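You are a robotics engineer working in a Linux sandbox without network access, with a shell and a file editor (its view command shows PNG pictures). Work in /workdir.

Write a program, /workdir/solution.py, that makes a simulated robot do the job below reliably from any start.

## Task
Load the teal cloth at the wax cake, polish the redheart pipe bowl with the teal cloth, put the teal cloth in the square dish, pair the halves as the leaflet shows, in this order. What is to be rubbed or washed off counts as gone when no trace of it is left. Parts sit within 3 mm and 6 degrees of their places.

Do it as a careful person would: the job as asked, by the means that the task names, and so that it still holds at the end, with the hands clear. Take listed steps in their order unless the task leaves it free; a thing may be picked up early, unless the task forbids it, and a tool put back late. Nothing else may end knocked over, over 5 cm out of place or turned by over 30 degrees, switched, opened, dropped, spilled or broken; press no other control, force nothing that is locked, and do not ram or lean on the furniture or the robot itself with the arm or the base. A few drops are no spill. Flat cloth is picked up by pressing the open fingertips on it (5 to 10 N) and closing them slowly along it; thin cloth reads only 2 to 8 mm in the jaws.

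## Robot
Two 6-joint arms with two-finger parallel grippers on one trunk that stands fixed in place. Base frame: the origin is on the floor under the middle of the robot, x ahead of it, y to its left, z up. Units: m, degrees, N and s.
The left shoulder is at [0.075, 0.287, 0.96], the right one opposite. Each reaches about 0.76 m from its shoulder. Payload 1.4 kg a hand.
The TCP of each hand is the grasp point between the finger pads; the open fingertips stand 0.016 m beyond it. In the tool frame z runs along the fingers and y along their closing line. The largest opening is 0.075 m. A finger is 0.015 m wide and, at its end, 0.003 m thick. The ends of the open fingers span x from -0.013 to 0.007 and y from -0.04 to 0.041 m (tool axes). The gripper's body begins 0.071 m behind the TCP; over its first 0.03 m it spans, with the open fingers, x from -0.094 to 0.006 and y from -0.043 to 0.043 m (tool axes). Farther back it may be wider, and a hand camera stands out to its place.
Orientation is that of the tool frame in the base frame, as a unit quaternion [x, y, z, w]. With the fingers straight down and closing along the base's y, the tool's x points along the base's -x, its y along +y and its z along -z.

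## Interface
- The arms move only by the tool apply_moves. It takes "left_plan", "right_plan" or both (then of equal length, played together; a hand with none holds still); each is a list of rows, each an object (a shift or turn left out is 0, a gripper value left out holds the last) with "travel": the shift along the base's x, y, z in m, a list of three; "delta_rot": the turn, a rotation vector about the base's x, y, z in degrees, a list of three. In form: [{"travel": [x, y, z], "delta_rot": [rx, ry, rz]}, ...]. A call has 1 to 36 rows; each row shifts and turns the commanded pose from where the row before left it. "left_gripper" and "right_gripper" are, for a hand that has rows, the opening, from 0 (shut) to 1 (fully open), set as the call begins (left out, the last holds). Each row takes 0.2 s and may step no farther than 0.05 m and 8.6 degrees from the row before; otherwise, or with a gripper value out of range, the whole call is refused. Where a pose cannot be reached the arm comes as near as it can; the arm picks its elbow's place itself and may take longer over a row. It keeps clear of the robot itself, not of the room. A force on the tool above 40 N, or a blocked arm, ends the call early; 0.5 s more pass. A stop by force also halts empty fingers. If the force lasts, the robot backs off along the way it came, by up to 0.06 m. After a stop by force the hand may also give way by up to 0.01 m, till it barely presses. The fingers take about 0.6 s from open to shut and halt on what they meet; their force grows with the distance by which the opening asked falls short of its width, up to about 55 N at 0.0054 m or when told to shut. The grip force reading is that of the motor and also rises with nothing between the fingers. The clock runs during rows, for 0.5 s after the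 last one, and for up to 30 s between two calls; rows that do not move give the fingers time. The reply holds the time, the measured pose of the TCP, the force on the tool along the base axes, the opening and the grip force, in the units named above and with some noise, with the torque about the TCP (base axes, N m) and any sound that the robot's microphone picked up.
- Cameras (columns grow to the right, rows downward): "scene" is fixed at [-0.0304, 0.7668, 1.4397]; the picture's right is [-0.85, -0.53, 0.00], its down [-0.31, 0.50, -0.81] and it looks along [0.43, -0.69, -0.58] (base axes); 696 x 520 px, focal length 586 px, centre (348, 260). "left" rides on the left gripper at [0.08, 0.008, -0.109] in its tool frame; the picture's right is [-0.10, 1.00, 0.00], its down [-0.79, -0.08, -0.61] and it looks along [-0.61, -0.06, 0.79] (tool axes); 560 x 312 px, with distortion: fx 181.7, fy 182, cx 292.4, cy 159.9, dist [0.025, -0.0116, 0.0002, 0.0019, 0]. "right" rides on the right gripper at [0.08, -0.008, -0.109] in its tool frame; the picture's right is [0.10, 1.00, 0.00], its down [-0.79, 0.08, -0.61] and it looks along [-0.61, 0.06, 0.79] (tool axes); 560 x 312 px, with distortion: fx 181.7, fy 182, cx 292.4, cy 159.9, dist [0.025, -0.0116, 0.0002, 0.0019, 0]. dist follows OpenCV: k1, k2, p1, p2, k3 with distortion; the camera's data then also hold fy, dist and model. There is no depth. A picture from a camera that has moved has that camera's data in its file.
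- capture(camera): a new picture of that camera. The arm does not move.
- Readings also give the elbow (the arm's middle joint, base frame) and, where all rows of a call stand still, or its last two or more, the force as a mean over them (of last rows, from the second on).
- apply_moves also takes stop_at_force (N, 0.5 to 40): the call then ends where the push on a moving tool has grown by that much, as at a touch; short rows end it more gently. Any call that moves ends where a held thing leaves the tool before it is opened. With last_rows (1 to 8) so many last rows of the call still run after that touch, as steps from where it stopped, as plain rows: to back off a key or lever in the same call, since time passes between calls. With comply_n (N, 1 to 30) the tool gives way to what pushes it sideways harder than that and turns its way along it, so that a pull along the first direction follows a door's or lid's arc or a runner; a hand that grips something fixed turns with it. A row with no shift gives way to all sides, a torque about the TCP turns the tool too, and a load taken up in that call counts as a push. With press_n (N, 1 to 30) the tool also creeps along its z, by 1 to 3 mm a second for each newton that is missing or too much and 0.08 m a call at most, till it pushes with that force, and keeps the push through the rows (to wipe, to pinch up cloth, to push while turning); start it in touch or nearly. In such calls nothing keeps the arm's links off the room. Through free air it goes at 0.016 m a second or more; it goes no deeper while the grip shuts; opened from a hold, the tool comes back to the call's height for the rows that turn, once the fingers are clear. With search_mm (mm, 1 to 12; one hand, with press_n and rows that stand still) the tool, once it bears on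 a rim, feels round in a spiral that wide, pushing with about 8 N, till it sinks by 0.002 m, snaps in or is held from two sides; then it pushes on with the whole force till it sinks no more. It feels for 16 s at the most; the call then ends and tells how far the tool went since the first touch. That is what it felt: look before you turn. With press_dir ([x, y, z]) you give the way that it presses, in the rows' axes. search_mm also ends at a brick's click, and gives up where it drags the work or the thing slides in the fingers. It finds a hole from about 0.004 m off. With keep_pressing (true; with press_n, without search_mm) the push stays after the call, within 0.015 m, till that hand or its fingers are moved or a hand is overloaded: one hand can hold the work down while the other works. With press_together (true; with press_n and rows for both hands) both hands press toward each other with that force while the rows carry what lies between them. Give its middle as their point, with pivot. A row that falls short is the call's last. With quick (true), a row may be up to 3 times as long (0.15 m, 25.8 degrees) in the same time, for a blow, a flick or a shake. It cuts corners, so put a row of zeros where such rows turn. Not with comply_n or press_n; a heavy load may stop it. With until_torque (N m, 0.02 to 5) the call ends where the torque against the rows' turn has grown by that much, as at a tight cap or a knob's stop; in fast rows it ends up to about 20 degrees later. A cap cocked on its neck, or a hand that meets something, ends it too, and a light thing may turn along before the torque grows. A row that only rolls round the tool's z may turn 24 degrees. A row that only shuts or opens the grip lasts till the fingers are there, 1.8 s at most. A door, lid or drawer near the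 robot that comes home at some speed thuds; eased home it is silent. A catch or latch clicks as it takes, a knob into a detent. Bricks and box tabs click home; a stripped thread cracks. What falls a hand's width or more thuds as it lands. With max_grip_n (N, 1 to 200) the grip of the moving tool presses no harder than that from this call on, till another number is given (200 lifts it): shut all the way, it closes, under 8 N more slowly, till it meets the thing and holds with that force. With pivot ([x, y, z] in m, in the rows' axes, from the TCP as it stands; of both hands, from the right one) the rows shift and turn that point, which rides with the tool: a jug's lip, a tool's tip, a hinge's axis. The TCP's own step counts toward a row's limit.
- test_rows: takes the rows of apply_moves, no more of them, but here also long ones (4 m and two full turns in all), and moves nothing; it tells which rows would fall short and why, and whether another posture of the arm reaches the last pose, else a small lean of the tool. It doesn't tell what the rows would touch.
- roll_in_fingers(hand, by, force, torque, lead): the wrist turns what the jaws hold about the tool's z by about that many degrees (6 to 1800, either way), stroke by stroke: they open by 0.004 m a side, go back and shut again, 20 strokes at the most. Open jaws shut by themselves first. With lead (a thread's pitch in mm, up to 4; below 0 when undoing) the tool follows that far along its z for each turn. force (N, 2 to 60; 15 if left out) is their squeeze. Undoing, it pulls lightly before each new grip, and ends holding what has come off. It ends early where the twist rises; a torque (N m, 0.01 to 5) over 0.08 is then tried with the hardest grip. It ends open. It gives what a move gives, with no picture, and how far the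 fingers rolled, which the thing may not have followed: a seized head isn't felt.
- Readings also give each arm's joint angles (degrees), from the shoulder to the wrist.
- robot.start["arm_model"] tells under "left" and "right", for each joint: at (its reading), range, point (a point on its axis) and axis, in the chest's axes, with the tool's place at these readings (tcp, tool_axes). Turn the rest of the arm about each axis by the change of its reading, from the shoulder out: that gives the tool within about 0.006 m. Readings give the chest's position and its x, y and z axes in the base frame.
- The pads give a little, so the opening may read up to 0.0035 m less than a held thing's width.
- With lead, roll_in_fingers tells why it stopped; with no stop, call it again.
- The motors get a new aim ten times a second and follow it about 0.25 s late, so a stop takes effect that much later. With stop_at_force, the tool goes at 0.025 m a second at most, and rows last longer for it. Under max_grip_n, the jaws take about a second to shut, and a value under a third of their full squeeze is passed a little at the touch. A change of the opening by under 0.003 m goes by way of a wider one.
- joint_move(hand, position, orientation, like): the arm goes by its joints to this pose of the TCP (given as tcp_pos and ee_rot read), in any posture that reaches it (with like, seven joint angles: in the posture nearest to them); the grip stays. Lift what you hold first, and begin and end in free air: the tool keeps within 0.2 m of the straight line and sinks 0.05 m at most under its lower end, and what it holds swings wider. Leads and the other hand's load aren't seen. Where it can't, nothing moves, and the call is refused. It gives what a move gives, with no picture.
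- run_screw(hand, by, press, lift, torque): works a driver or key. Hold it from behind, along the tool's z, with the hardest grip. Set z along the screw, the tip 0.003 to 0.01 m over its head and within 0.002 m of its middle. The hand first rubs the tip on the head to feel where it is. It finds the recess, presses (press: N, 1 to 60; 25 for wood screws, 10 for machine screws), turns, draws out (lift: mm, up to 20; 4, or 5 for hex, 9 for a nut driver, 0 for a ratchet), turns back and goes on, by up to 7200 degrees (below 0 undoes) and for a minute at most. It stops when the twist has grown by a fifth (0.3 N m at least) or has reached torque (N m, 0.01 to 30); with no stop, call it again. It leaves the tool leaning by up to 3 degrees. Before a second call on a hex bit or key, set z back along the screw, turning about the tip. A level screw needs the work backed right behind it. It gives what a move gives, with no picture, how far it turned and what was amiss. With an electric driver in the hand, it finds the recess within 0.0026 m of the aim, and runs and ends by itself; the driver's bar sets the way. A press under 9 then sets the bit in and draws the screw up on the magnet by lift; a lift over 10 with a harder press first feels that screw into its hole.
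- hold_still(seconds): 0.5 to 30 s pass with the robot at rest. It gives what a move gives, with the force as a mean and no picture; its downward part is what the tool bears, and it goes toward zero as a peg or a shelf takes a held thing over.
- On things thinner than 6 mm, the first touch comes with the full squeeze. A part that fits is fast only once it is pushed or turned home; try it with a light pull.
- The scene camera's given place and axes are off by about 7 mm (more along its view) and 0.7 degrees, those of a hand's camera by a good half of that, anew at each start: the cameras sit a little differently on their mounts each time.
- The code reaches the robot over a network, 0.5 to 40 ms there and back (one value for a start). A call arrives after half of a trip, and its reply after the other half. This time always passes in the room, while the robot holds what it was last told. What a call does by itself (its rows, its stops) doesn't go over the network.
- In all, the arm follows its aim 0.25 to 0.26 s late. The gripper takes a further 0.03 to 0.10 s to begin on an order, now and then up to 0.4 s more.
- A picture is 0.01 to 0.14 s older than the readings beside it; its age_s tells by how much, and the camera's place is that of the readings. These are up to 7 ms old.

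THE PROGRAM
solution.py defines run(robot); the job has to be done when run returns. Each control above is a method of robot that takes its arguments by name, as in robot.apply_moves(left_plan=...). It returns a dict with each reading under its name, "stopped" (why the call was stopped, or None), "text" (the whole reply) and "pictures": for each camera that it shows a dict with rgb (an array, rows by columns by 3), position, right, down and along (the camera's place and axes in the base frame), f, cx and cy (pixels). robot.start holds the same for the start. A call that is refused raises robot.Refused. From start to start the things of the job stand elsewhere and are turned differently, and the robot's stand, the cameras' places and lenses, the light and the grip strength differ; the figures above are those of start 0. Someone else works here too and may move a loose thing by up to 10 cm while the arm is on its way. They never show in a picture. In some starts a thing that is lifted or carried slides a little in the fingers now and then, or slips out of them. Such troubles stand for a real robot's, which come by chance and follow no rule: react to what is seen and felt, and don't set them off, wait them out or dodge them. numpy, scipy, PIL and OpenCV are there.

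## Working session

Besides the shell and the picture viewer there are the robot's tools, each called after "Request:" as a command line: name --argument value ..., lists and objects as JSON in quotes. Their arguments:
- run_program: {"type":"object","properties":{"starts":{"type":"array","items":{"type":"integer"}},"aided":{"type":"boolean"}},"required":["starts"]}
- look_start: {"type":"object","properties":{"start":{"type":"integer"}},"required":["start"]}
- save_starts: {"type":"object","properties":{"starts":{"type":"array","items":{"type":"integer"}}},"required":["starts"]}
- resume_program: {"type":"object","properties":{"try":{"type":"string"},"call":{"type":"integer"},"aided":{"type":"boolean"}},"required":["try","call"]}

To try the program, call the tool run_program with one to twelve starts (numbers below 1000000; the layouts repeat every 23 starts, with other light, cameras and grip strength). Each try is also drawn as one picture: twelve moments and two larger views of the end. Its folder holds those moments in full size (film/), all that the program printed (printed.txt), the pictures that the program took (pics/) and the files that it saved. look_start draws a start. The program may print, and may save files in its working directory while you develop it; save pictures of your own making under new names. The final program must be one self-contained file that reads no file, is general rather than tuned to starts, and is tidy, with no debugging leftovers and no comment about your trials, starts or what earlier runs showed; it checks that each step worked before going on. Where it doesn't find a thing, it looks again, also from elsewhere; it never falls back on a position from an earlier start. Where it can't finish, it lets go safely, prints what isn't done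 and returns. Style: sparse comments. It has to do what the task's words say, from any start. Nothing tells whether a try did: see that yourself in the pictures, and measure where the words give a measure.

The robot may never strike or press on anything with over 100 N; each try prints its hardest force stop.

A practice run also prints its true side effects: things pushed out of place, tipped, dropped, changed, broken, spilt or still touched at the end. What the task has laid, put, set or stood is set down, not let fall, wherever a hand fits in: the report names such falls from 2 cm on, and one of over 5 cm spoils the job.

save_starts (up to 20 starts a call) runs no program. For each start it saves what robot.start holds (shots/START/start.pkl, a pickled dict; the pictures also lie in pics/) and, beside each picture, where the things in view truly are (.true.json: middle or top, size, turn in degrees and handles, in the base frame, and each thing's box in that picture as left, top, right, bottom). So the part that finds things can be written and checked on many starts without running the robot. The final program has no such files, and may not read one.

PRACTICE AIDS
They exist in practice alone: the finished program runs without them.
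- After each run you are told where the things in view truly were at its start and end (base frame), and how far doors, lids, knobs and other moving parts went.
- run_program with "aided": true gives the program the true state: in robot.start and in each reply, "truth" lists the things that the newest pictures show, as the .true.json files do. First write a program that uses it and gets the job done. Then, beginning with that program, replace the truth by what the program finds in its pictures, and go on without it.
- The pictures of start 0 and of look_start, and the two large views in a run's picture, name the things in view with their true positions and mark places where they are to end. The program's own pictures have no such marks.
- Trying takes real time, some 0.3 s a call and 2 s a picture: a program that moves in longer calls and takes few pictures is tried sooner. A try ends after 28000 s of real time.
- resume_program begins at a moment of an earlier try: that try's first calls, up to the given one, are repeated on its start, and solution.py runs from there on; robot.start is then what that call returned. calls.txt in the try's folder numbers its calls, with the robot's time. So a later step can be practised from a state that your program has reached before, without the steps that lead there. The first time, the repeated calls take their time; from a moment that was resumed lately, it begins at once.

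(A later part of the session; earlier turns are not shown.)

Request:
run_program --starts '[12,3]' --aided true

```text
start 12: the program ran to its end; ended at 217 s after 158 calls; force stops 0; side effects: none; picture: runs/020_start12/film.png
truly, at the start (base frame, m): teal cloth middle [0.505, 0.052, 0.742], its own corners [[0.458, 0.099, 0.742], [0.467, 0.0, 0.742], [0.551, 0.005, 0.742], [0.542, 0.105, 0.742]], 100% lying open; wax cake middle [0.42, -0.044, 0.755], turned 75.0 degrees; redheart pipe bowl middle [0.464, -0.251, 0.757], turned 37.0 degrees; square dish top [0.3, -0.188, 0.744], turned 104.0 degrees; boxwood pipe bowl middle [0.421, 0.173, 0.757], turned 136.0 degrees; boxwood pipe stem middle [0.427, -0.163, 0.745], turned 19.0 degrees; purpleheart pipe bowl middle [0.412, 0.502, 0.757], turned -149.0 degrees; purpleheart pipe stem middle [0.737, 0.016, 0.745], turned -2.0 degrees; holly pipe bowl middle [0.496, 0.341, 0.757], turned 173.0 degrees; holly pipe stem middle [0.559, -0.05, 0.745], turned 11.0 degrees; ebony pipe bowl middle [0.426, 0.316, 0.757], turned -175.0 degrees; ebony pipe stem middle [0.651, -0.163, 0.745], turned 3.0 degrees; redheart pipe stem middle [0.689, -0.088, 0.745], turned 1.0 degrees; square dish middle [0.3, -0.188, 0.748], turned 104.0 degrees
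truly, at the end (base frame, m): teal cloth middle [0.505, 0.052, 0.742], its own corners [[0.458, 0.099, 0.742], [0.467, 0.0, 0.742], [0.551, 0.005, 0.742], [0.542, 0.105, 0.742]], 100% lying open; wax cake middle [0.42, -0.044, 0.755], turned 75.0 degrees; redheart pipe bowl middle [0.464, -0.251, 0.757], turned 37.0 degrees; square dish top [0.3, -0.188, 0.744], turned 104.0 degrees; boxwood pipe bowl middle [0.421, 0.173, 0.757], turned 136.0 degrees; boxwood pipe stem middle [0.427, -0.163, 0.745], turned 19.0 degrees; purpleheart pipe bowl middle [0.412, 0.502, 0.757], turned -149.0 degrees; purpleheart pipe stem middle [0.737, 0.016, 0.745], turned -2.0 degrees; holly pipe bowl middle [0.496, 0.341, 0.757], turned 173.0 degrees; holly pipe stem middle [0.559, -0.05, 0.745], turned 11.0 degrees; ebony pipe bowl middle [0.426, 0.316, 0.757], turned -175.0 degrees; ebony pipe stem middle [0.651, -0.163, 0.745], turned 3.0 degrees; redheart pipe stem middle [0.689, -0.088, 0.745], turned 1.0 degrees; small drill bush middle [0.475, 0.539, 0.758], turned -90.0 degrees; leaflet middle [0.836, 0.284, 0.873], turned -89.0 degrees; small drill bush middle [0.475, 0.581, 0.758], turned -90.0 degrees

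start 3: the program ran to its end; ended at 223 s after 209 calls; force stops 0; side effects: none; picture: runs/020_start3/film.png
truly, at the start (base frame, m): teal cloth middle [0.455, 0.002, 0.742], its own corners [[0.408, 0.049, 0.742], [0.417, -0.05, 0.742], [0.501, -0.044, 0.742], [0.492, 0.055, 0.742]], 100% lying open; wax cake middle [0.36, -0.096, 0.755], turned -39.0 degrees; redheart pipe bowl middle [0.565, -0.293, 0.757], turned 61.0 degrees; square dish top [0.242, -0.234, 0.744], turned -108.0 degrees; boxwood pipe bowl middle [0.476, 0.182, 0.757], turned 43.0 degrees; boxwood pipe stem middle [0.421, -0.231, 0.745], turned 8.0 degrees; purpleheart pipe bowl middle [0.33, 0.284, 0.757], turned 176.0 degrees; purpleheart pipe stem middle [0.58, -0.125, 0.745], turned -4.0 degrees; holly pipe bowl middle [0.507, 0.393, 0.757], turned -114.0 degrees; holly pipe stem middle [0.445, -0.141, 0.745], turned 0.0 degrees; ebony pipe bowl middle [0.431, 0.267, 0.757], turned 46.0 degrees; ebony pipe stem middle [0.681, -0.127, 0.745], turned 26.0 degrees; redheart pipe stem middle [0.565, -0.212, 0.745], turned -21.0 degrees; square dish middle [0.242, -0.234, 0.748], turned -108.0 degrees; small drill bush middle [0.425, 0.489, 0.758], turned -90.0 degrees; small drill bush middle [0.465, 0.489, 0.758], turned -90.0 degrees
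truly, at the end (base frame, m): teal cloth middle [0.455, 0.002, 0.742], its own corners [[0.408, 0.049, 0.742], [0.417, -0.05, 0.742], [0.501, -0.044, 0.742], [0.492, 0.055, 0.742]], 100% lying open; wax cake middle [0.36, -0.096, 0.755], turned -39.0 degrees; redheart pipe bowl middle [0.565, -0.293, 0.757], turned 61.0 degrees; square dish top [0.242, -0.234, 0.744], turned -108.0 degrees; boxwood pipe bowl middle [0.476, 0.182, 0.757], turned 43.0 degrees; boxwood pipe stem middle [0.409, -0.233, 0.745], turned 6.0 degrees; purpleheart pipe bowl middle [0.33, 0.284, 0.757], turned 176.0 degrees; purpleheart pipe stem middle [0.58, -0.125, 0.745], turned -4.0 degrees; holly pipe bowl middle [0.507, 0.393, 0.757], turned -114.0 degrees; holly pipe stem middle [0.445, -0.141, 0.745], turned 0.0 degrees; ebony pipe bowl middle [0.431, 0.267, 0.757], turned 46.0 degrees; ebony pipe stem middle [0.681, -0.127, 0.745], turned 26.0 degrees; redheart pipe stem middle [0.578, -0.213, 0.745], turned -21.0 degrees; small drill bush middle [0.425, 0.489, 0.758], turned -90.0 degrees; square dish middle [0.242, -0.234, 0.748], turned -108.0 degrees; small drill bush middle [0.425, 0.531, 0.758], turned -90.0 degrees
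```

```bash
cd /workdir && cp driver.py solution.py && cat driver.py && wc -l src/*.py && grep -h " X " runs/020_start{12,3}/trace.txt; grep -h TROUBLE runs/020_start{12,3}/trace.txt
```

```text
import sys; sys.path[:0]=['/workdir','/workdir/src']
import dev, hooks, h_job
def run(robot):
    r=dev.Rec(robot)
    try: h_job.run(r)
    finally: r.save()
   152 src/a_kin.py
   149 src/b_shapes.py
   230 src/c_view.py
   280 src/d_arms.py
   435 src/e_world.py
   185 src/f_plan.py
   347 src/g_hands.py
   294 src/h_job.py
    30 src/hooks.py
  2102 total
58 p19 t92 X 64 -75 3 180 -15.00 elbow 37.25 tip -8,2,31 p 0,0 -2/15 | tip -10,1,34 p 0,0 -2/15 | tip -16,-3,34 p 0,0 -2/15 | tip -18,-3,36 p 0,0 -2/15 | tip -25,-5,36 p 0,0 -2/15 | tip -32,-6,37 p 0,0 -2/15 | [0.0 0.0 0.0]
86 p24 t126 X 64 -75 3 225 -15.00 elbow 37.10 tip -11,1,32 p 0,0 -2/15 | tip -11,-1,33 p 0,0 -2/15 | tip -16,-11,31 p 0,0 -2/15 | tip -18,-13,32 p 0,0 -2/15 | tip -24,-19,32 p 0,0 -2/15 | tip -27,-22,32 p 0,0 -2/15 | [0.0 0.0 0.0]
113 p29 t159 X 64 -75 3 205 -10.00 elbow 32.78 tip -6,2,30 p 0,0 -2/15 | tip -10,-1,33 p 0,0 -2/15 | tip -15,-4,32 p 0,0 -2/15 | tip -19,-6,34 p 0,0 -2/15 | tip -23,-8,34 p 0,0 -2/15 | tip -30,-12,34 p 0,0 -2/15 | [0.0 0.0 0.0]
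128 p32 t182 X TROUBLE the right arm was stopped: stopped in row 8 (right hand): the arm was blocked (hand on something outside); the commanded pose is now the measured one
158 p37 t217 X 64 -75 1.20 205 -15.00 elbow 37.96 tip -8,1,32 p 0,0 -2/15 | tip -12,-1,35 p 0,0 -2/15 | tip -16,-5,34 p 0,0 -2/15 | tip -19,-6,36 p 0,0 -2/15 | tip -26,-10,36 p 0,0 -2/15 | tip -31,-12,36 p 0,0 -2/15 | [0.0 0.0 0.0]
158 p37 t217 X out of reach 62 -50 -0.01
158 p37 t217 X out of reach 60 -30 -0.01
158 p37 t217 X out of reach 58 0 -0.01
54 p19 t76 X 50 0 3 180 0.00 elbow 112.07 tip -4,5,19 p 0,0 -21/15 | tip -6,6,19 p 1,0 -21/15 | tip -15,7,17 p 0,0 -21/15 | tip -22,7,15 p -1,-0 -21/15 | tip -37,4,8 p -9,-0 -21/51 | tip -46,2,4 p -5,0 -21/15 | [-5.4 0.1 -0.0]
78 p24 t98 X 50 0 1.20 180 0.00 elbow 113.70 tip 2,3,20 p 1,0 -21/15 | tip -1,5,20 p 0,0 -21/15 | tip -8,5,19 p 0,0 -21/15 | tip -19,3,16 p -2,-1 -21/15 | tip -29,3,13 p -4,-1 -21/15 | tip -38,2,8 p -4,-1 -21/15 | [-4.1 -0.5 0.0]
100 p29 t120 X 50 0 7 180 0.00 elbow 115.06 tip -2,2,19 p 1,0 -21/15 | tip -12,6,17 p -0,1 -21/15 | tip -22,5,14 p -0,1 -21/16 | tip -40,1,4 p -4,0 -22/15 | tip -41,1,4 p -4,0 -22/15 | tip -47,-0,4 p -4,0 -22/15 | [-4.5 0.4 0.0]
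122 p34 t140 X 50 0 3 0 -5.00 elbow 116.70 tip -6,1,17 p 0,0 -22/15 | tip 2,3,18 p 7,2 -22/15 | tip 7,2,18 p 11,2 -22/15 | tip 15,2,18 p 19,2 -22/15 | tip 20,2,18 p 23,3 -21/15 | tip 27,2,18 p 29,4 -21/15 | [29.9 3.4 0.0]
143 p39 t160 X 56 0 3 180 0.00 elbow 114.11 tip -1,-0,24 p 0,0 -21/15 | tip -5,-1,24 p 0,0 -21/15 | tip -10,-1,23 p 0,0 -21/15 | tip -16,-2,20 p 0,0 -21/15 | tip -26,1,16 p 0,0 -21/15 | tip -36,1,12 p 0,0 -21/15 | [0.0 0.0 0.0]
165 p44 t180 X 56 15 3 180 0.00 elbow 113.95 tip -2,1,22 p 0,0 -21/15 | tip -6,1,21 p 0,0 -21/15 | tip -16,-0,16 p -1,1 -21/15 | tip -21,0,15 p -1,1 -21/15 | tip -31,-1,11 p -4,1 -21/15 | tip -42,-7,4 p -4,1 -21/15 | [-3.5 0.8 0.0]
187 p49 t202 X 56 0 3 225 0.00 elbow 114.56 tip 0,-2,25 p 0,0 -21/15 | tip -1,-2,27 p 0,0 -21/15 | tip -4,-6,25 p 0,0 -21/15 | tip -12,-13,21 p 0,0 -21/15 | tip -23,-23,12 p 0,0 -21/15 | tip -31,-28,3 p 0,0 -21/15 | [0.0 0.0 0.0]
209 p54 t223 X 56 0 3 180 -12.00 elbow 117.72 tip -11,1,23 p 0,0 -21/15 | tip -15,1,23 p 0,0 -21/15 | tip -23,2,22 p 0,0 -21/15 | tip -28,2,20 p 0,0 -21/15 | tip -38,2,15 p 0,0 -21/15 | tip -55,-3,4 p 0,0 -21/15 | [0.0 0.0 0.0]
128 p32 t182 X TROUBLE the right arm was stopped: stopped in row 8 (right hand): the arm was blocked (hand on something outside); the commanded pose is now the measured one
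```

```bash
cd /workdir && cat src/a_kin.py src/b_shapes.py src/c_view.py
```

```text
from collections import namedtuple

import numpy as np
import cv2
from scipy import ndimage
from scipy.linalg import block_diag
from scipy.spatial import ConvexHull, cKDTree
from scipy.spatial.transform import Rotation

from hooks import trace, snap, true  # dev

TABLE = 0.74
SIDE = {'left': 1, 'right': -1}
FLIP = np.diag([-1., 1., -1.])
UPPER, FORE, FORE_BEND = 0.264, np.hypot(0.245, 0.06), np.degrees(np.arctan2(0.06, 0.245))
WRIST_LINK, WRIST_TO_TCP = 0.074, np.array([0.044, 0., 0.1663])
# Joints: azimuth, shoulder, elbow, wrist pitch, wrist yaw, roll; signed alike for both arms.
Q_LOW = np.array([-140., -80., 24., -84., -80., -113.])
Q_HIGH = np.array([140., 112., 168., 84., 80., 113.])


def axis_turn(k, deg):
    a = np.radians(np.asarray(deg, float))
    i, j = (k + 1) % 3, (k + 2) % 3
    R = np.zeros(a.shape + (3, 3))
    R[..., k, k] = 1
    R[..., i, i] = R[..., j, j] = np.cos(a)
    R[..., j, i], R[..., i, j] = np.sin(a), -np.sin(a)
    return R


def rx(deg):
    return axis_turn(0, deg)


def ry(deg):
    return axis_turn(1, deg)


def rz(deg):
    return axis_turn(2, deg)


def pose(R=np.eye(3), p=(0, 0, 0)):
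    R, p = np.asarray(R, float), np.asarray(p, float)
    T = np.zeros(np.broadcast_shapes(R.shape[:-2], p.shape[:-1]) + (4, 4))
    T[..., :3, :3], T[..., :3, 3], T[..., 3, 3] = R, p, 1
    return T


def shift(x=0., y=0., z=0.):
    return pose(p=(x, y, z))


def inv(T):
    return np.linalg.inv(T)


def apply(T, P):
    return np.asarray(P, float) @ np.swapaxes(T[..., :3, :3], -1, -2) + (T[..., None, :3, 3] if T.ndim > 2 else T[:3, 3])


def rotvec(R):
    return Rotation.from_matrix(R[..., :3, :3]).as_rotvec(degrees=True)


def turn(v):
    return Rotation.from_rotvec(v, degrees=True).as_matrix()


def yaw_of(T):
    return np.degrees(np.arctan2(T[..., 1, 0], T[..., 0, 0]))


def wrap(deg):
    return (deg + 180) % 360 - 180


def norm(v, axis=-1):
    return np.linalg.norm(v, axis=axis)


def aim(azimuth, tilt):
    """Fingers down, leaning forward by tilt toward the azimuth, closing level."""
    return rz(azimuth) @ ry(-np.asarray(tilt, float)) @ FLIP


def blend(A, B, s):
    s = np.asarray(s, float)[..., None]
    return pose(turn(s * rotvec(B[:3, :3] @ A[:3, :3].T)) @ A[:3, :3], A[:3, 3] + s * (B[:3, 3] - A[:3, 3]))


def between(A, B):
    """Shift and turn (degrees) that take pose A to pose B, in base axes."""
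    turned = B[..., :3, :3] @ np.swapaxes(A[..., :3, :3], -1, -2)
    return np.concatenate([B[..., :3, 3] - A[..., :3, 3], rotvec(turned)], -1)


def nudged(T, d):
    return pose(turn(d[..., 3:]) @ T[..., :3, :3], T[..., :3, 3] + d[..., :3])


def spread(mm, deg):
    return np.diag(np.r_[np.broadcast_to(mm, 3) / 1000, np.broadcast_to(deg, 3)] ** 2)


def on_table(x, y, yaw=0.):
    return pose(rz(yaw), np.stack(np.broadcast_arrays(x, y, TABLE), -1))


def ramp(x, zero, one):
    return np.clip((x - zero) / (one - zero), 0, 1)


def chain(side, q):
    """Tool pose and the points shoulder, elbow, wrist pitch, wrist centre."""
    q = np.asarray(q, float)
    A = rz(q[..., 0])
    shoulder = np.array([0.06, 0.3 * side, 0.96]) + 0.02 * A[..., 0]
    elbow = shoulder + UPPER * (A @ ry(q[..., 1]))[..., 2]
    wrist = elbow + FORE * (A @ ry(q[..., 1] + q[..., 2] - FORE_BEND))[..., 2]
    B = A @ ry(q[..., 1] + q[..., 2] + q[..., 3] - 180)
    centre = wrist - WRIST_LINK * B[..., 2]
    R = B @ rx(q[..., 4]) @ rz(q[..., 5]) @ FLIP
    return pose(R, centre + R @ WRIST_TO_TCP), (shoulder, elbow, wrist, centre)


def fk(side, q):
    return chain(side, q)[0]


def ik(side, T):
    """Joint angles for tool poses; NaN where the arm is too short."""
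    R = T[..., :3, :3]
    c = T[..., :3, 3] - R @ WRIST_TO_TCP - np.array([0.06, 0.3 * side, 0.96])
    azimuth = np.degrees(np.arctan2(c[..., 1], c[..., 0]))
    M = rz(-azimuth) @ R @ FLIP
    pitch = np.arctan2(M[..., 0, 2], M[..., 2, 2])
    yaw = -np.degrees(np.arcsin(np.clip(M[..., 1, 2], -1, 1)))
    roll = np.degrees(np.arctan2(M[..., 1, 0], M[..., 1, 1]))
    out = np.hypot(c[..., 0], c[..., 1]) - 0.02 + WRIST_LINK * np.sin(pitch)
    up = c[..., 2] + WRIST_LINK * np.cos(pitch)
    with np.errstate(invalid='ignore'):
        bend = np.arccos((out ** 2 + up ** 2 - UPPER ** 2 - FORE ** 2) / (2 * UPPER * FORE))
    lean = np.degrees(np.arctan2(out, up) - np.arctan2(FORE * np.sin(bend), UPPER + FORE * np.cos(bend)))
    elbow = np.degrees(bend) + FORE_BEND
    return np.stack([azimuth, lean, elbow, np.degrees(pitch) + 180 - lean - elbow, yaw, roll], -1)


def joint_room(q):
    """Degrees left to the nearest joint limit; negative where out of reach."""
    return np.nan_to_num(np.minimum(q - Q_LOW, Q_HIGH - q).min(-1), nan=-99.)
from a_kin import *


class Solid:
    """A convex body with its face planes and its edges."""

    def __init__(self, points):
        points = np.asarray(points, float)
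        hull = ConvexHull(points)
        self.points = points[hull.vertices]
        self.planes = hull.equations[np.unique(hull.equations.round(5) + 0., axis=0, return_index=True)[1]]
        on = np.abs(self.points @ self.planes[:, :3].T + self.planes[:, 3]) < 1e-6
        self.edges = []
        for i in range(len(on)):
            for j in range(i):
                faces = np.flatnonzero(on[i] & on[j])
                if len(faces) == 2:
                    self.edges.append([self.points[i], self.points[j], *self.planes[faces, :3]])

    def distance(self, P):
        return (P @ self.planes[:, :3].T + self.planes[:, 3]).max(-1)

    def hides(self, eye, P, grow=0.):
        """Whether the body lies between the eye and the points."""
        a = self.planes[:, :3] @ eye + self.planes[:, 3] - grow
        b = P @ self.planes[:, :3].T + self.planes[:, 3] - grow
        with np.errstate(divide='ignore', invalid='ignore'):
            t = a / (a - b)
        enter = np.where(a > 0, np.where(b > 0, 2, t), 0).max(-1)
        leave = np.where((a <= 0) & (b > 0), t, 1).min(-1)
        return enter < leave


def box(x, y, z):
    return Solid([(a, b, c) for a in x for b in y for c in z])


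def outline(points, normal):
    return [[a, b, normal, normal] for a, b in zip(points, np.roll(points, -1, 0))]


def rectangle(x, y, z):
    return np.array([(x[0], y[0], z), (x[1], y[0], z), (x[1], y[1], z), (x[0], y[1], z)])


class Shape:
    """Solids, further edges to look for, and lumps that only hide things or get in the way."""

    def __init__(self, solids, marks=(), lumps=()):
        self.solids, self.lumps = list(solids), list(lumps)
        self.edges = np.array([e for s in solids for e in s.edges] + list(marks), float)
        self.is_mark = np.arange(len(self.edges)) >= len(self.edges) - len(marks)
        self.points = np.vstack([s.points for s in solids] or self.edges[:, 0])
        self.middle = self.points.mean(0)
        groups = [s.points for s in solids] if len(solids) > 1 else [np.vstack([self.points] + [s.points for s in lumps])]
        self.boxes = [(shift(*(P.max(0) + P.min(0)) / 2), np.ptp(P, axis=0) / 2) for P in groups]
        mix = np.random.default_rng(0).dirichlet(np.full(len(self.points), 0.3), 40)
        self.probes = self.middle + 0.85 * (np.vstack([self.points, mix @ self.points]) - self.middle)


UP = np.array([0., 0., 1.])
LENGTH, WIDTH, SLOPE = 0.0447, 0.0258, 15.3
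SEAT = pose(ry(SLOPE), (0, 0, 0.0286))
STUD = {'bowl': np.array([0.0074, 0., 0.0112]), 'stem': np.array([0.0087, 0., 0.0093])}
STUD_RADIUS = 0.0044


def ring(radius, count):
    return radius * rz(np.arange(count) * 360 / count)[..., 0]


def half_block(kind):
    """Bowl and stem are a block cut on a slope. Each rests on its z = 0, with its studs toward +x."""
    level = 0. if kind == 'bowl' else 0.0434
    corners = [(x * LENGTH / 2, y * WIDTH / 2, z) for x in (-1, 1) for y in (-1, 1)
               for z in (level, SEAT[2, 3] - x * LENGTH / 2 * np.tan(np.radians(SLOPE)))]
    disc = STUD[kind] + ring(STUD_RADIUS, 8)[:, [0, 2, 1]]
    studs = [Solid(np.vstack([disc + (0, y * 0.0131, 0), disc + (0, y * 0.0172, 0)])) for y in (-1, 1)]
    if kind == 'stem':
        return Shape([Solid(apply(inv(SEAT), corners))], (), studs)
    hole = apply(SEAT, ring(0.0077, 12) * (1.037, 1, 1) + (-0.0078, 0, 0))
    return Shape([Solid(corners)], outline(hole, SEAT[:3, 2]), studs)


RACK_TOP, POCKET_DEPTH = 0.015, 0.005
WOODS = {'boxwood': 'wood', 'purpleheart': 'purple', 'holly': 'pale', 'ebony': 'dark', 'redheart': 'red'}
POCKETS = {wood: shift(0, (2 - k) * 0.0619, RACK_TOP - POCKET_DEPTH) for k, wood in enumerate(WOODS)}


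def rack_shape():
    marks = outline(rectangle((-0.0437, -0.03), (-0.1553, 0.1553), RACK_TOP), UP)
    for T in POCKETS.values():
        rim = outline(apply(T, rectangle((-0.0235, 0.0235), (-0.0141, 0.0141), POCKET_DEPTH)), UP)
        marks += [rim[0], rim[2], rim[3]]
    shape = Shape([box((-0.0477, 0.0364), (-0.1649, 0.1649), (0, RACK_TOP)),
                   box((0.0239, 0.0365), (-0.1495, 0.1495), (RACK_TOP, 0.0397))], marks)
    along = np.linspace(-1, 1, 21)
    shape.probes = np.array([(x, y * 0.147, z) for y in along for x, z in
                             ((-0.0477, 0.005), (-0.022, 0.015), (0., 0.015), (0.024, 0.022), (0.024, 0.036))])
    shape.around = np.array([(x, y * 0.15, z) for y in along for x, z in ((-0.057, 0), (-0.037, 0.015), (0.036, 0.048))]
                            + [(x, y, 0.005) for x in np.linspace(-0.045, 0.02, 6) for y in (-0.19, -0.176, 0.176, 0.19)])
    return shape


def dish_shape():
    x, y, c = 0.0625, 0.0525, 0.014
    rim = [[np.array(a) * (s, s, 1), np.array(b) * (s, s, 1), UP, UP] for s in (1, -1)
           for a, b in (((c - x, y, 0.016), (x - c, y, 0.016)), ((x, c - y, 0.016), (x, y - c, 0.016)))]
    return Shape([], rim, [box((-x, x), (-y, y), (0, 0.016))])


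SHAPES = {'bowl': half_block('bowl'), 'stem': half_block('stem'), 'rack': rack_shape(), 'dish': dish_shape(),
          'wax': Shape([box((-0.0245, 0.0245), (-0.037, 0.037), (0, 0.0295))]),
          'cloth': Shape([], outline(rectangle((-0.0425, 0.0425), (-0.05, 0.05), 0.003), UP), [box((-0.0425, 0.0425), (-0.05, 0.05), (0, 0.005))])}

FINGER_NEAR = np.array([(0.006, 0.00265, 0.0147), (0.006, 0.0049, 0.), (0.006, 0.0084, -0.015), (0.006, 0.0218, -0.046)])
FINGER_FAR = np.array([(-0.003, 0, 0.016), (-0.0155, 0, 0.005), (-0.0298, 0.0008, -0.012), (-0.046, 0.002, -0.03)])
TIP = np.array([0.0015, 0., 0.016])


def hand_outline(gap, side):
    """The open gripper's outline in its own camera: the ends of each edge and the way out of it."""
    ahead = (0.6, 0, 0.8)
    edges = [(a, b, (0, 1, 0)) for a, b in zip(FINGER_NEAR, FINGER_NEAR[1:])]
    edges += [(a, b, (0, -1, 0)) for a, b in zip(FINGER_FAR, FINGER_FAR[1:])]
    edges += [((0.006, 0, 0.0147), (0.006, 0.0018, 0.0147), ahead)]
    edges = np.array(edges) + np.array([1, 1, 0])[:, None] * (0, gap / 2, 0)
    across = [((0.006, gap / 2 - 0.019, -0.0632), (0.006, gap / 2 - 0.033, -0.0632), ahead),
              ((0.006, -0.002, -0.0734), (0.006, -0.012, -0.0734), ahead)]
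    return np.concatenate([edges, edges * (1, -1, 1), np.array(across) * (1, side, 1)])


def hand_pieces(gap):
    """Corners of convex pieces that together cover the gripper."""
    root = [(x, y, z) for x, z in ((0.007, -0.056), (0.007, -0.076), (-0.09, -0.076)) for y in (0.002, 0.0265)]
    pad = FINGER_NEAR * (1, 0, 1)
    finger = [np.vstack([FINGER_NEAR[:3], pad[:3], FINGER_FAR[:3]]), np.vstack([FINGER_NEAR[2:], pad[2:], FINGER_FAR[2:], root])]
    pieces = [(piece + (0, gap / 2, 0)) * (1, s, 1) for piece in finger for s in (1, -1)]
    return pieces + [np.array([(x, y, z) for x in (-0.094, 0.007) for y in (-0.056, 0.056) for z in (-0.0625, -0.1, -0.14)])]


def hand_balls(gap, side):
    """Balls (x, y, z, radius) that stand for the hand in clearance checks; the camera comes last."""
    finger = np.array([(5, 14, 1.5), (-4, 14, 1.5), (4, 4, 2.3), (-12, 4, 2.3), (2, -12, 4), (-12, -12, 4), (-25, -12, 4),
                       (-2, -32, 8), (-21, -32, 8), (-40, -32, 8), (-6, -55, 13), (-30, -55, 13), (-55, -55, 13), (-80, -62, 13)]) / 1000
    balls = [(x, s * (gap / 2 + r), z, r) for x, z, r in finger for s in (1, -1)]
    balls += [(x, y, -0.092, 0.025) for x in (-0.018, -0.07) for y in (-0.028, 0.028)]
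    balls += [(-0.044, 0, -0.14, 0.04), (0.015, 0, -0.125, 0.012), (0.048, 0, -0.117, 0.012), (0.08, side * 0.008, -0.109, 0.017)]
    return np.array(balls)
from b_shapes import *


class View:
    """One picture with its camera model. T is the camera's pose in the base frame."""

    def __init__(self, picture):
        self.rgb = np.ascontiguousarray(picture['rgb'], np.float32)
        u, _, vt = np.linalg.svd(np.column_stack([picture['right'], picture['down'], picture['along']]))
        self.T = pose(u @ vt, picture['position'])
        self.f = np.array([picture['f'], picture.get('fy', picture['f'])])
        self.c = np.array([picture['cx'], picture['cy']]) - 0.5
        self.dist = np.asarray(picture.get('dist', np.zeros(5)), float)
        self.size = np.array(self.rgb.shape[1::-1])
        self.hidden = np.zeros(self.rgb.shape[:2], bool)

    def pixels(self, P):
        """Pixels of points given in the camera's frame."""
        k1, k2, p1, p2, _ = self.dist
        depth = np.maximum(P[..., 2], 1e-3)
        x, y = np.clip(P[..., 0] / depth, -2.2, 2.2), np.clip(P[..., 1] / depth, -2.2, 2.2)
        r2 = np.minimum(x * x + y * y, 3.6)
        k = 1 + k1 * r2 + k2 * r2 * r2
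        return np.stack([x * k + 2 * p1 * x * y + p2 * (r2 + 2 * x * x),
                         y * k + p1 * (r2 + 2 * y * y) + 2 * p2 * x * y], -1) * self.f + self.c

    def project(self, P):
        return self.pixels(apply(inv(self.T), P))

    def rays(self, uv):
        uv = np.asarray(uv, float)
        P = np.concatenate([(uv - self.c) / self.f, np.ones(uv.shape[:-1] + (1,))], -1)
        for _ in range(5):
            P[..., :2] += (uv - self.pixels(P)) / self.f
        return P

    def on_level(self, uv, z):
        d = self.rays(uv) @ self.T[:3, :3].T
        return self.T[:3, 3] + d * (z - self.T[2, 3]) / np.minimum(d[..., 2:], -1e-3)

    def shows(self, uv, border=3, unhidden=True):
        inside = ((uv > border) & (uv < self.size - 1 - border)).all(-1)
        u, v = np.moveaxis(np.clip(np.rint(uv), 0, self.size - 1).astype(int), -1, 0)
        return inside & ~(self.hidden[v, u] & unhidden)

    def sample(self, image, uv):
        flat = uv.reshape(len(uv), -1, 2).astype(np.float32)
        out = cv2.remap(image, flat, None, cv2.INTER_CUBIC, borderMode=cv2.BORDER_REPLICATE)
        return out.reshape(uv.shape[:-1] + image.shape[2:])

    def depth(self, P):
        return (P - self.T[:3, 3]) @ self.T[:3, 2]

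    def cover(self, pieces, grow=0):
        """The pixels that convex pieces, given by their corners, cover."""
        mask = np.zeros(self.hidden.shape, np.uint8)
        for P in pieces:
            if self.depth(P).max() > 0.02:
                hull = cv2.convexHull(np.rint(self.project(P) * 16).astype(np.int32))
                cv2.fillConvexPoly(mask, hull, 1, cv2.LINE_8, 4)
        return cv2.dilate(mask, cv2.getStructuringElement(cv2.MORPH_ELLIPSE, (2 * grow + 1,) * 2)) > 0

    def read_colours(self):
        """How much each pixel looks like each material, judged against the table's own colour."""
        log = np.log(cv2.GaussianBlur(self.rgb, (0, 0), 0.6) + 6)
        tint = np.dstack([log[..., 0] - log[..., 1], log[..., 2] - log[..., 1], log.mean(2)])
        uv = np.stack(np.meshgrid(np.arange(2, self.size[0], 5), np.arange(2, self.size[1], 5)), -1).reshape(-1, 2)
        x, y, _ = self.on_level(uv, TABLE).T
        samples = tint[uv[:, 1], uv[:, 0]]
        plain = self.shows(uv) & (norm(samples[:, :2]) < 0.3) & (samples[:, 2] > 4.1)
        near = plain & (x > 0.22) & (x < 0.7) & (y > -0.35) & (y < 0.5)
        samples = samples[near if near.sum() > 200 else plain if plain.any() else slice(None)]
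        blueness = samples[:, 1] - samples[:, 0]
        self.tint = tint - np.median(samples[blueness >= np.median(blueness)], 0).astype(np.float32)
        a, b, light = np.moveaxis(self.tint, -1, 0)
        hue, vivid = np.degrees(np.arctan2(b, a)), np.hypot(a, b)

        def hued(middle, width, least):
            return ramp(np.abs(wrap(hue - middle)), width + 8, width) * ramp(vivid, 0.55 * least, least)

        self.maps = {
            'table': ramp(vivid, 0.13, 0.07) * ramp(light, -1.1, -0.8),
            'wood': hued(-64, 14, 0.4),
            'pale': ramp(vivid, 0.36, 0.26) * ramp(0.55 * a - 0.83 * b, 0.05, 0.11) * ramp(light, -0.85, -0.6),
            'dark': ramp(light, -0.75, -1.15) * ramp(vivid, 0.45, 0.3),
            'purple': hued(34, 22, 0.33),
            'red': hued(-18, 16, 0.36),
            'teal': hued(180, 30, 0.4)}


class Body:
    """A shape at a pose, with the covariance of that pose and how well the last fit bore it out."""

    def __init__(self, shape, T, cov=None, material=None):
        self.shape, self.T, self.material = shape, T, material
        self.cov = spread(0.01, 0.01) if cov is None else cov
        self.seen, self.support, self.merit, self.trust = 0, 0., 0., 0.

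    def moved(self, T=None, cov=None):
        return Body(self.shape, self.T if T is None else T, self.cov if cov is None else cov, self.material)

    @property
    def middle(self):
        return apply(self.T, self.shape.middle)

    def pieces(self):
        return [apply(self.T, s.points) for s in self.shape.solids + self.shape.lumps]


def edge_points(view, body, blockers=()):
    """Visible points along a body's edges, with their pixels, their normals and the edge of each."""
    shape, T = body.shape, inv(view.T) @ body.T
    eye = inv(T)[:3, 3]
    A, B, n1, n2 = np.moveaxis(shape.edges, 1, 0)
    front1, front2 = ((eye - A) * n1).sum(1) > 0, ((eye - A) * n2).sum(1) > 0
    length = norm(view.pixels(apply(T, A)) - view.pixels(apply(T, B)))
    trim = np.where(shape.is_mark & (length < 9), 0, 1.5)
    count = np.where(front1 | front2, np.clip(np.rint((length - 2 * trim) / 2), 1, 60), 0).astype(int)
    edge = np.repeat(np.arange(len(A)), count)
    s = (np.arange(len(edge)) - np.repeat(np.cumsum(count) - count, count) + 0.5) / count[edge]
    s = 0.5 + (s - 0.5) * np.maximum(1 - 2 * trim / np.maximum(length, 1e-3), 0)[edge]
    X = A[edge] + s[:, None] * (B - A)[edge]
    P = apply(T, X)
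    uv = view.pixels(P)
    along = view.pixels(apply(T, X + 1e-3 * (B - A)[edge])) - uv
    along /= norm(along)[:, None] + 1e-12
    keep = view.shows(uv) & (P[:, 2] > 0.02)
    for solid in shape.lumps:
        keep &= ~solid.hides(eye, X)
    for solid in shape.solids if len(shape.solids) > 1 else ():
        keep &= ~solid.hides(eye, X, -2e-4)
    for other in blockers:
        if other is not body:
            back = inv(other.T) @ body.T
            for solid in other.shape.solids + other.shape.lumps:
                keep &= ~solid.hides(apply(back, eye), apply(back, X), -2e-4)
    rim = (front1 != front2)[edge]
    X, uv, along, edge, rim = X[keep], uv[keep], along[keep], edge[keep], rim[keep]
    i, j = cKDTree(uv).query_pairs(2.4, output_type='ndarray').T
    clash = (edge[i] != edge[j]) & (np.abs((along[i] * along[j]).sum(1)) > 0.93)
    keep = ~np.isin(np.arange(len(uv)), np.r_[i[clash], j[clash]]) | rim | (trim == 0)[edge]
    return X[keep], uv[keep], np.column_stack([-along[:, 1], along[:, 0]])[keep], edge[keep]


def find_steps(view, uv, normal, edge, reach):
    """Offset along each normal to the colour step nearby, and that step's strength."""
    t = np.arange(-np.ceil(reach) - 3, np.ceil(reach) + 3.01, 0.5)
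    along = np.column_stack([normal[:, 1], -normal[:, 0]])
    grid = uv[:, None, None] + t[:, None, None] * normal[:, None, None] + np.array([-0.6, 0.6])[:, None] * along[:, None, None]
    profile = view.sample(view.rgb, grid).mean(2)
    index = np.arange(len(uv))
    for step in (-1, 1):
        mate = np.clip(index + step, 0, len(uv) - 1)
        profile = 0.7 * profile + 0.3 * profile[np.where(edge[mate] == edge, mate, index)]
    g = norm(ndimage.gaussian_filter1d(profile, 1.3, axis=1, order=1, mode='nearest')) * 2
    contrast = g * 10 / np.sqrt(profile.mean(2).clip(0) + 15)
    peak = np.zeros(g.shape, bool)
    peak[:, 1:-1] = (g[:, 1:-1] >= g[:, :-2]) & (g[:, 1:-1] > g[:, 2:])
    score = np.where(peak & (np.abs(t) <= reach), contrast / (contrast + 12) * np.exp(-0.5 * (t / reach) ** 2), 0)
    k = np.clip(score.argmax(1), 1, len(t) - 2)
    a, b, c = g[index, k - 1], g[index, k], g[index, k + 1]
    offset = t[k] + 0.25 * np.clip((c - a) / np.maximum(2 * b - a - c, 1e-6), -1, 1)
    return offset, np.where(score.max(1) > 0, contrast[index, k], 0)


def match(view, body, blockers, reach):
    X, uv, normal, edge = edge_points(view, body, blockers)
    if len(X) < 3:
        return X[:0], uv[:0], normal[:0], edge[:0], np.zeros(0)
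    offset, strength = find_steps(view, uv, normal, edge, reach)
    return X, uv + offset[:, None] * normal, normal, edge, strength ** 2 / (strength ** 2 + 36)


def pulls(view, body, X, target, normal):
    """Pixel misses along the normals, and how they change as the points move."""
    P = apply(body.T, X)
    uv = view.project(P + 1e-5 * np.eye(4, 3, -1)[:, None])
    return P, ((target - uv[0]) * normal).sum(1), ((uv[1:] - uv[0]) * normal).sum(2).T * 1e5


def lever(P, g, T):
    return np.hstack([g, np.radians(np.cross(P - T[:3, 3], g))])


def fit(view, bodies, sway=None, blockers=(), reaches=(4, 2.5, 2), expected=()):
    """Moves the bodies, and the camera within its covariance sway, until their edges lie on the picture's."""
    camera = Body(None, view.T, sway)
    movers = [camera] + list(bodies)
    first = list(expected) + [m.T for m in movers[len(expected):]]
    prior = block_diag(*[inv(m.cov) for m in movers])
    for reach in reaches:
        found = [match(view, b, blockers, reach) for b in bodies]
        for scale in (reach * 0.7, reach * 0.5, reach * 0.4):
            H = prior.copy()
            drive = prior @ np.concatenate([between(m.T, T) for m, T in zip(movers, first)])
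            for k, (body, (X, target, normal, edge, trust)) in enumerate(zip(bodies, found), 1):
                body.seen, body.support = len(X), 0.
                if len(X):
                    P, miss, g = pulls(view, body, X, target, normal)
                    w = trust / (1 + (miss / scale) ** 2) ** 2
                    body.support = (trust / (1 + (miss / 0.9) ** 4)).mean()
                    w /= 0.4 ** 2 + np.bincount(edge, w)[edge] * 0.15 ** 2
                    J = np.hstack([-lever(P, g, view.T), lever(P, g, body.T)])
                    at = np.r_[0:6, 6 * k:6 * k + 6]
                    H[np.ix_(at, at)] += J.T @ (J * w[:, None])
                    drive[at] += J.T @ (w * miss)
            cov = inv(H)
            for m, d in zip(movers, (cov @ drive).reshape(-1, 6)):
                m.T = nudged(m.T, d)
            view.T = camera.T
    for k, m in enumerate(movers):
        m.cov = cov[6 * k:6 * k + 6, 6 * k:6 * k + 6]
    return camera.cov


def home_in(view, probes, cov, seed=0):
    """Moves the camera, within its covariance, until points with weights lie on the images given with them."""
    rng = np.random.default_rng(seed)
    images = [np.where(view.hidden, 0.4, image).astype(np.float32) for image, _, _ in probes]
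    P, weight = np.vstack([p[1] for p in probes]), np.concatenate([p[2] for p in probes])
    layer = np.concatenate([np.full(len(p[1]), k) for k, p in enumerate(probes)])
    mean, scatter, stiffness = np.zeros(6), cov, inv(cov)
    for step, blur in enumerate((4, 3, 2.5, 2, 1.5, 1.5, 1, 1, 1, 1)):
        stack = np.pad([cv2.GaussianBlur(i, (0, 0), blur) for i in images], ((0, 0), (1, 1), (1, 1)), constant_values=0.4)
        d = rng.multivariate_normal(mean, scatter, 1500 if step < 2 else 400)
        uv = np.clip(np.rint(view.pixels(apply(inv(nudged(view.T, d)), P))) + 1, 0, view.size + 1).astype(int)
        score = stack[layer, uv[..., 1], uv[..., 0]] @ weight / np.abs(weight).sum() - 0.0015 * (d @ stiffness * d).sum(1)
        best = d[np.argsort(-score)[:35]]
        mean, scatter = best.mean(0), 1.3 * np.cov(best.T) + 0.15 * scatter
    view.T = nudged(view.T, mean)
```

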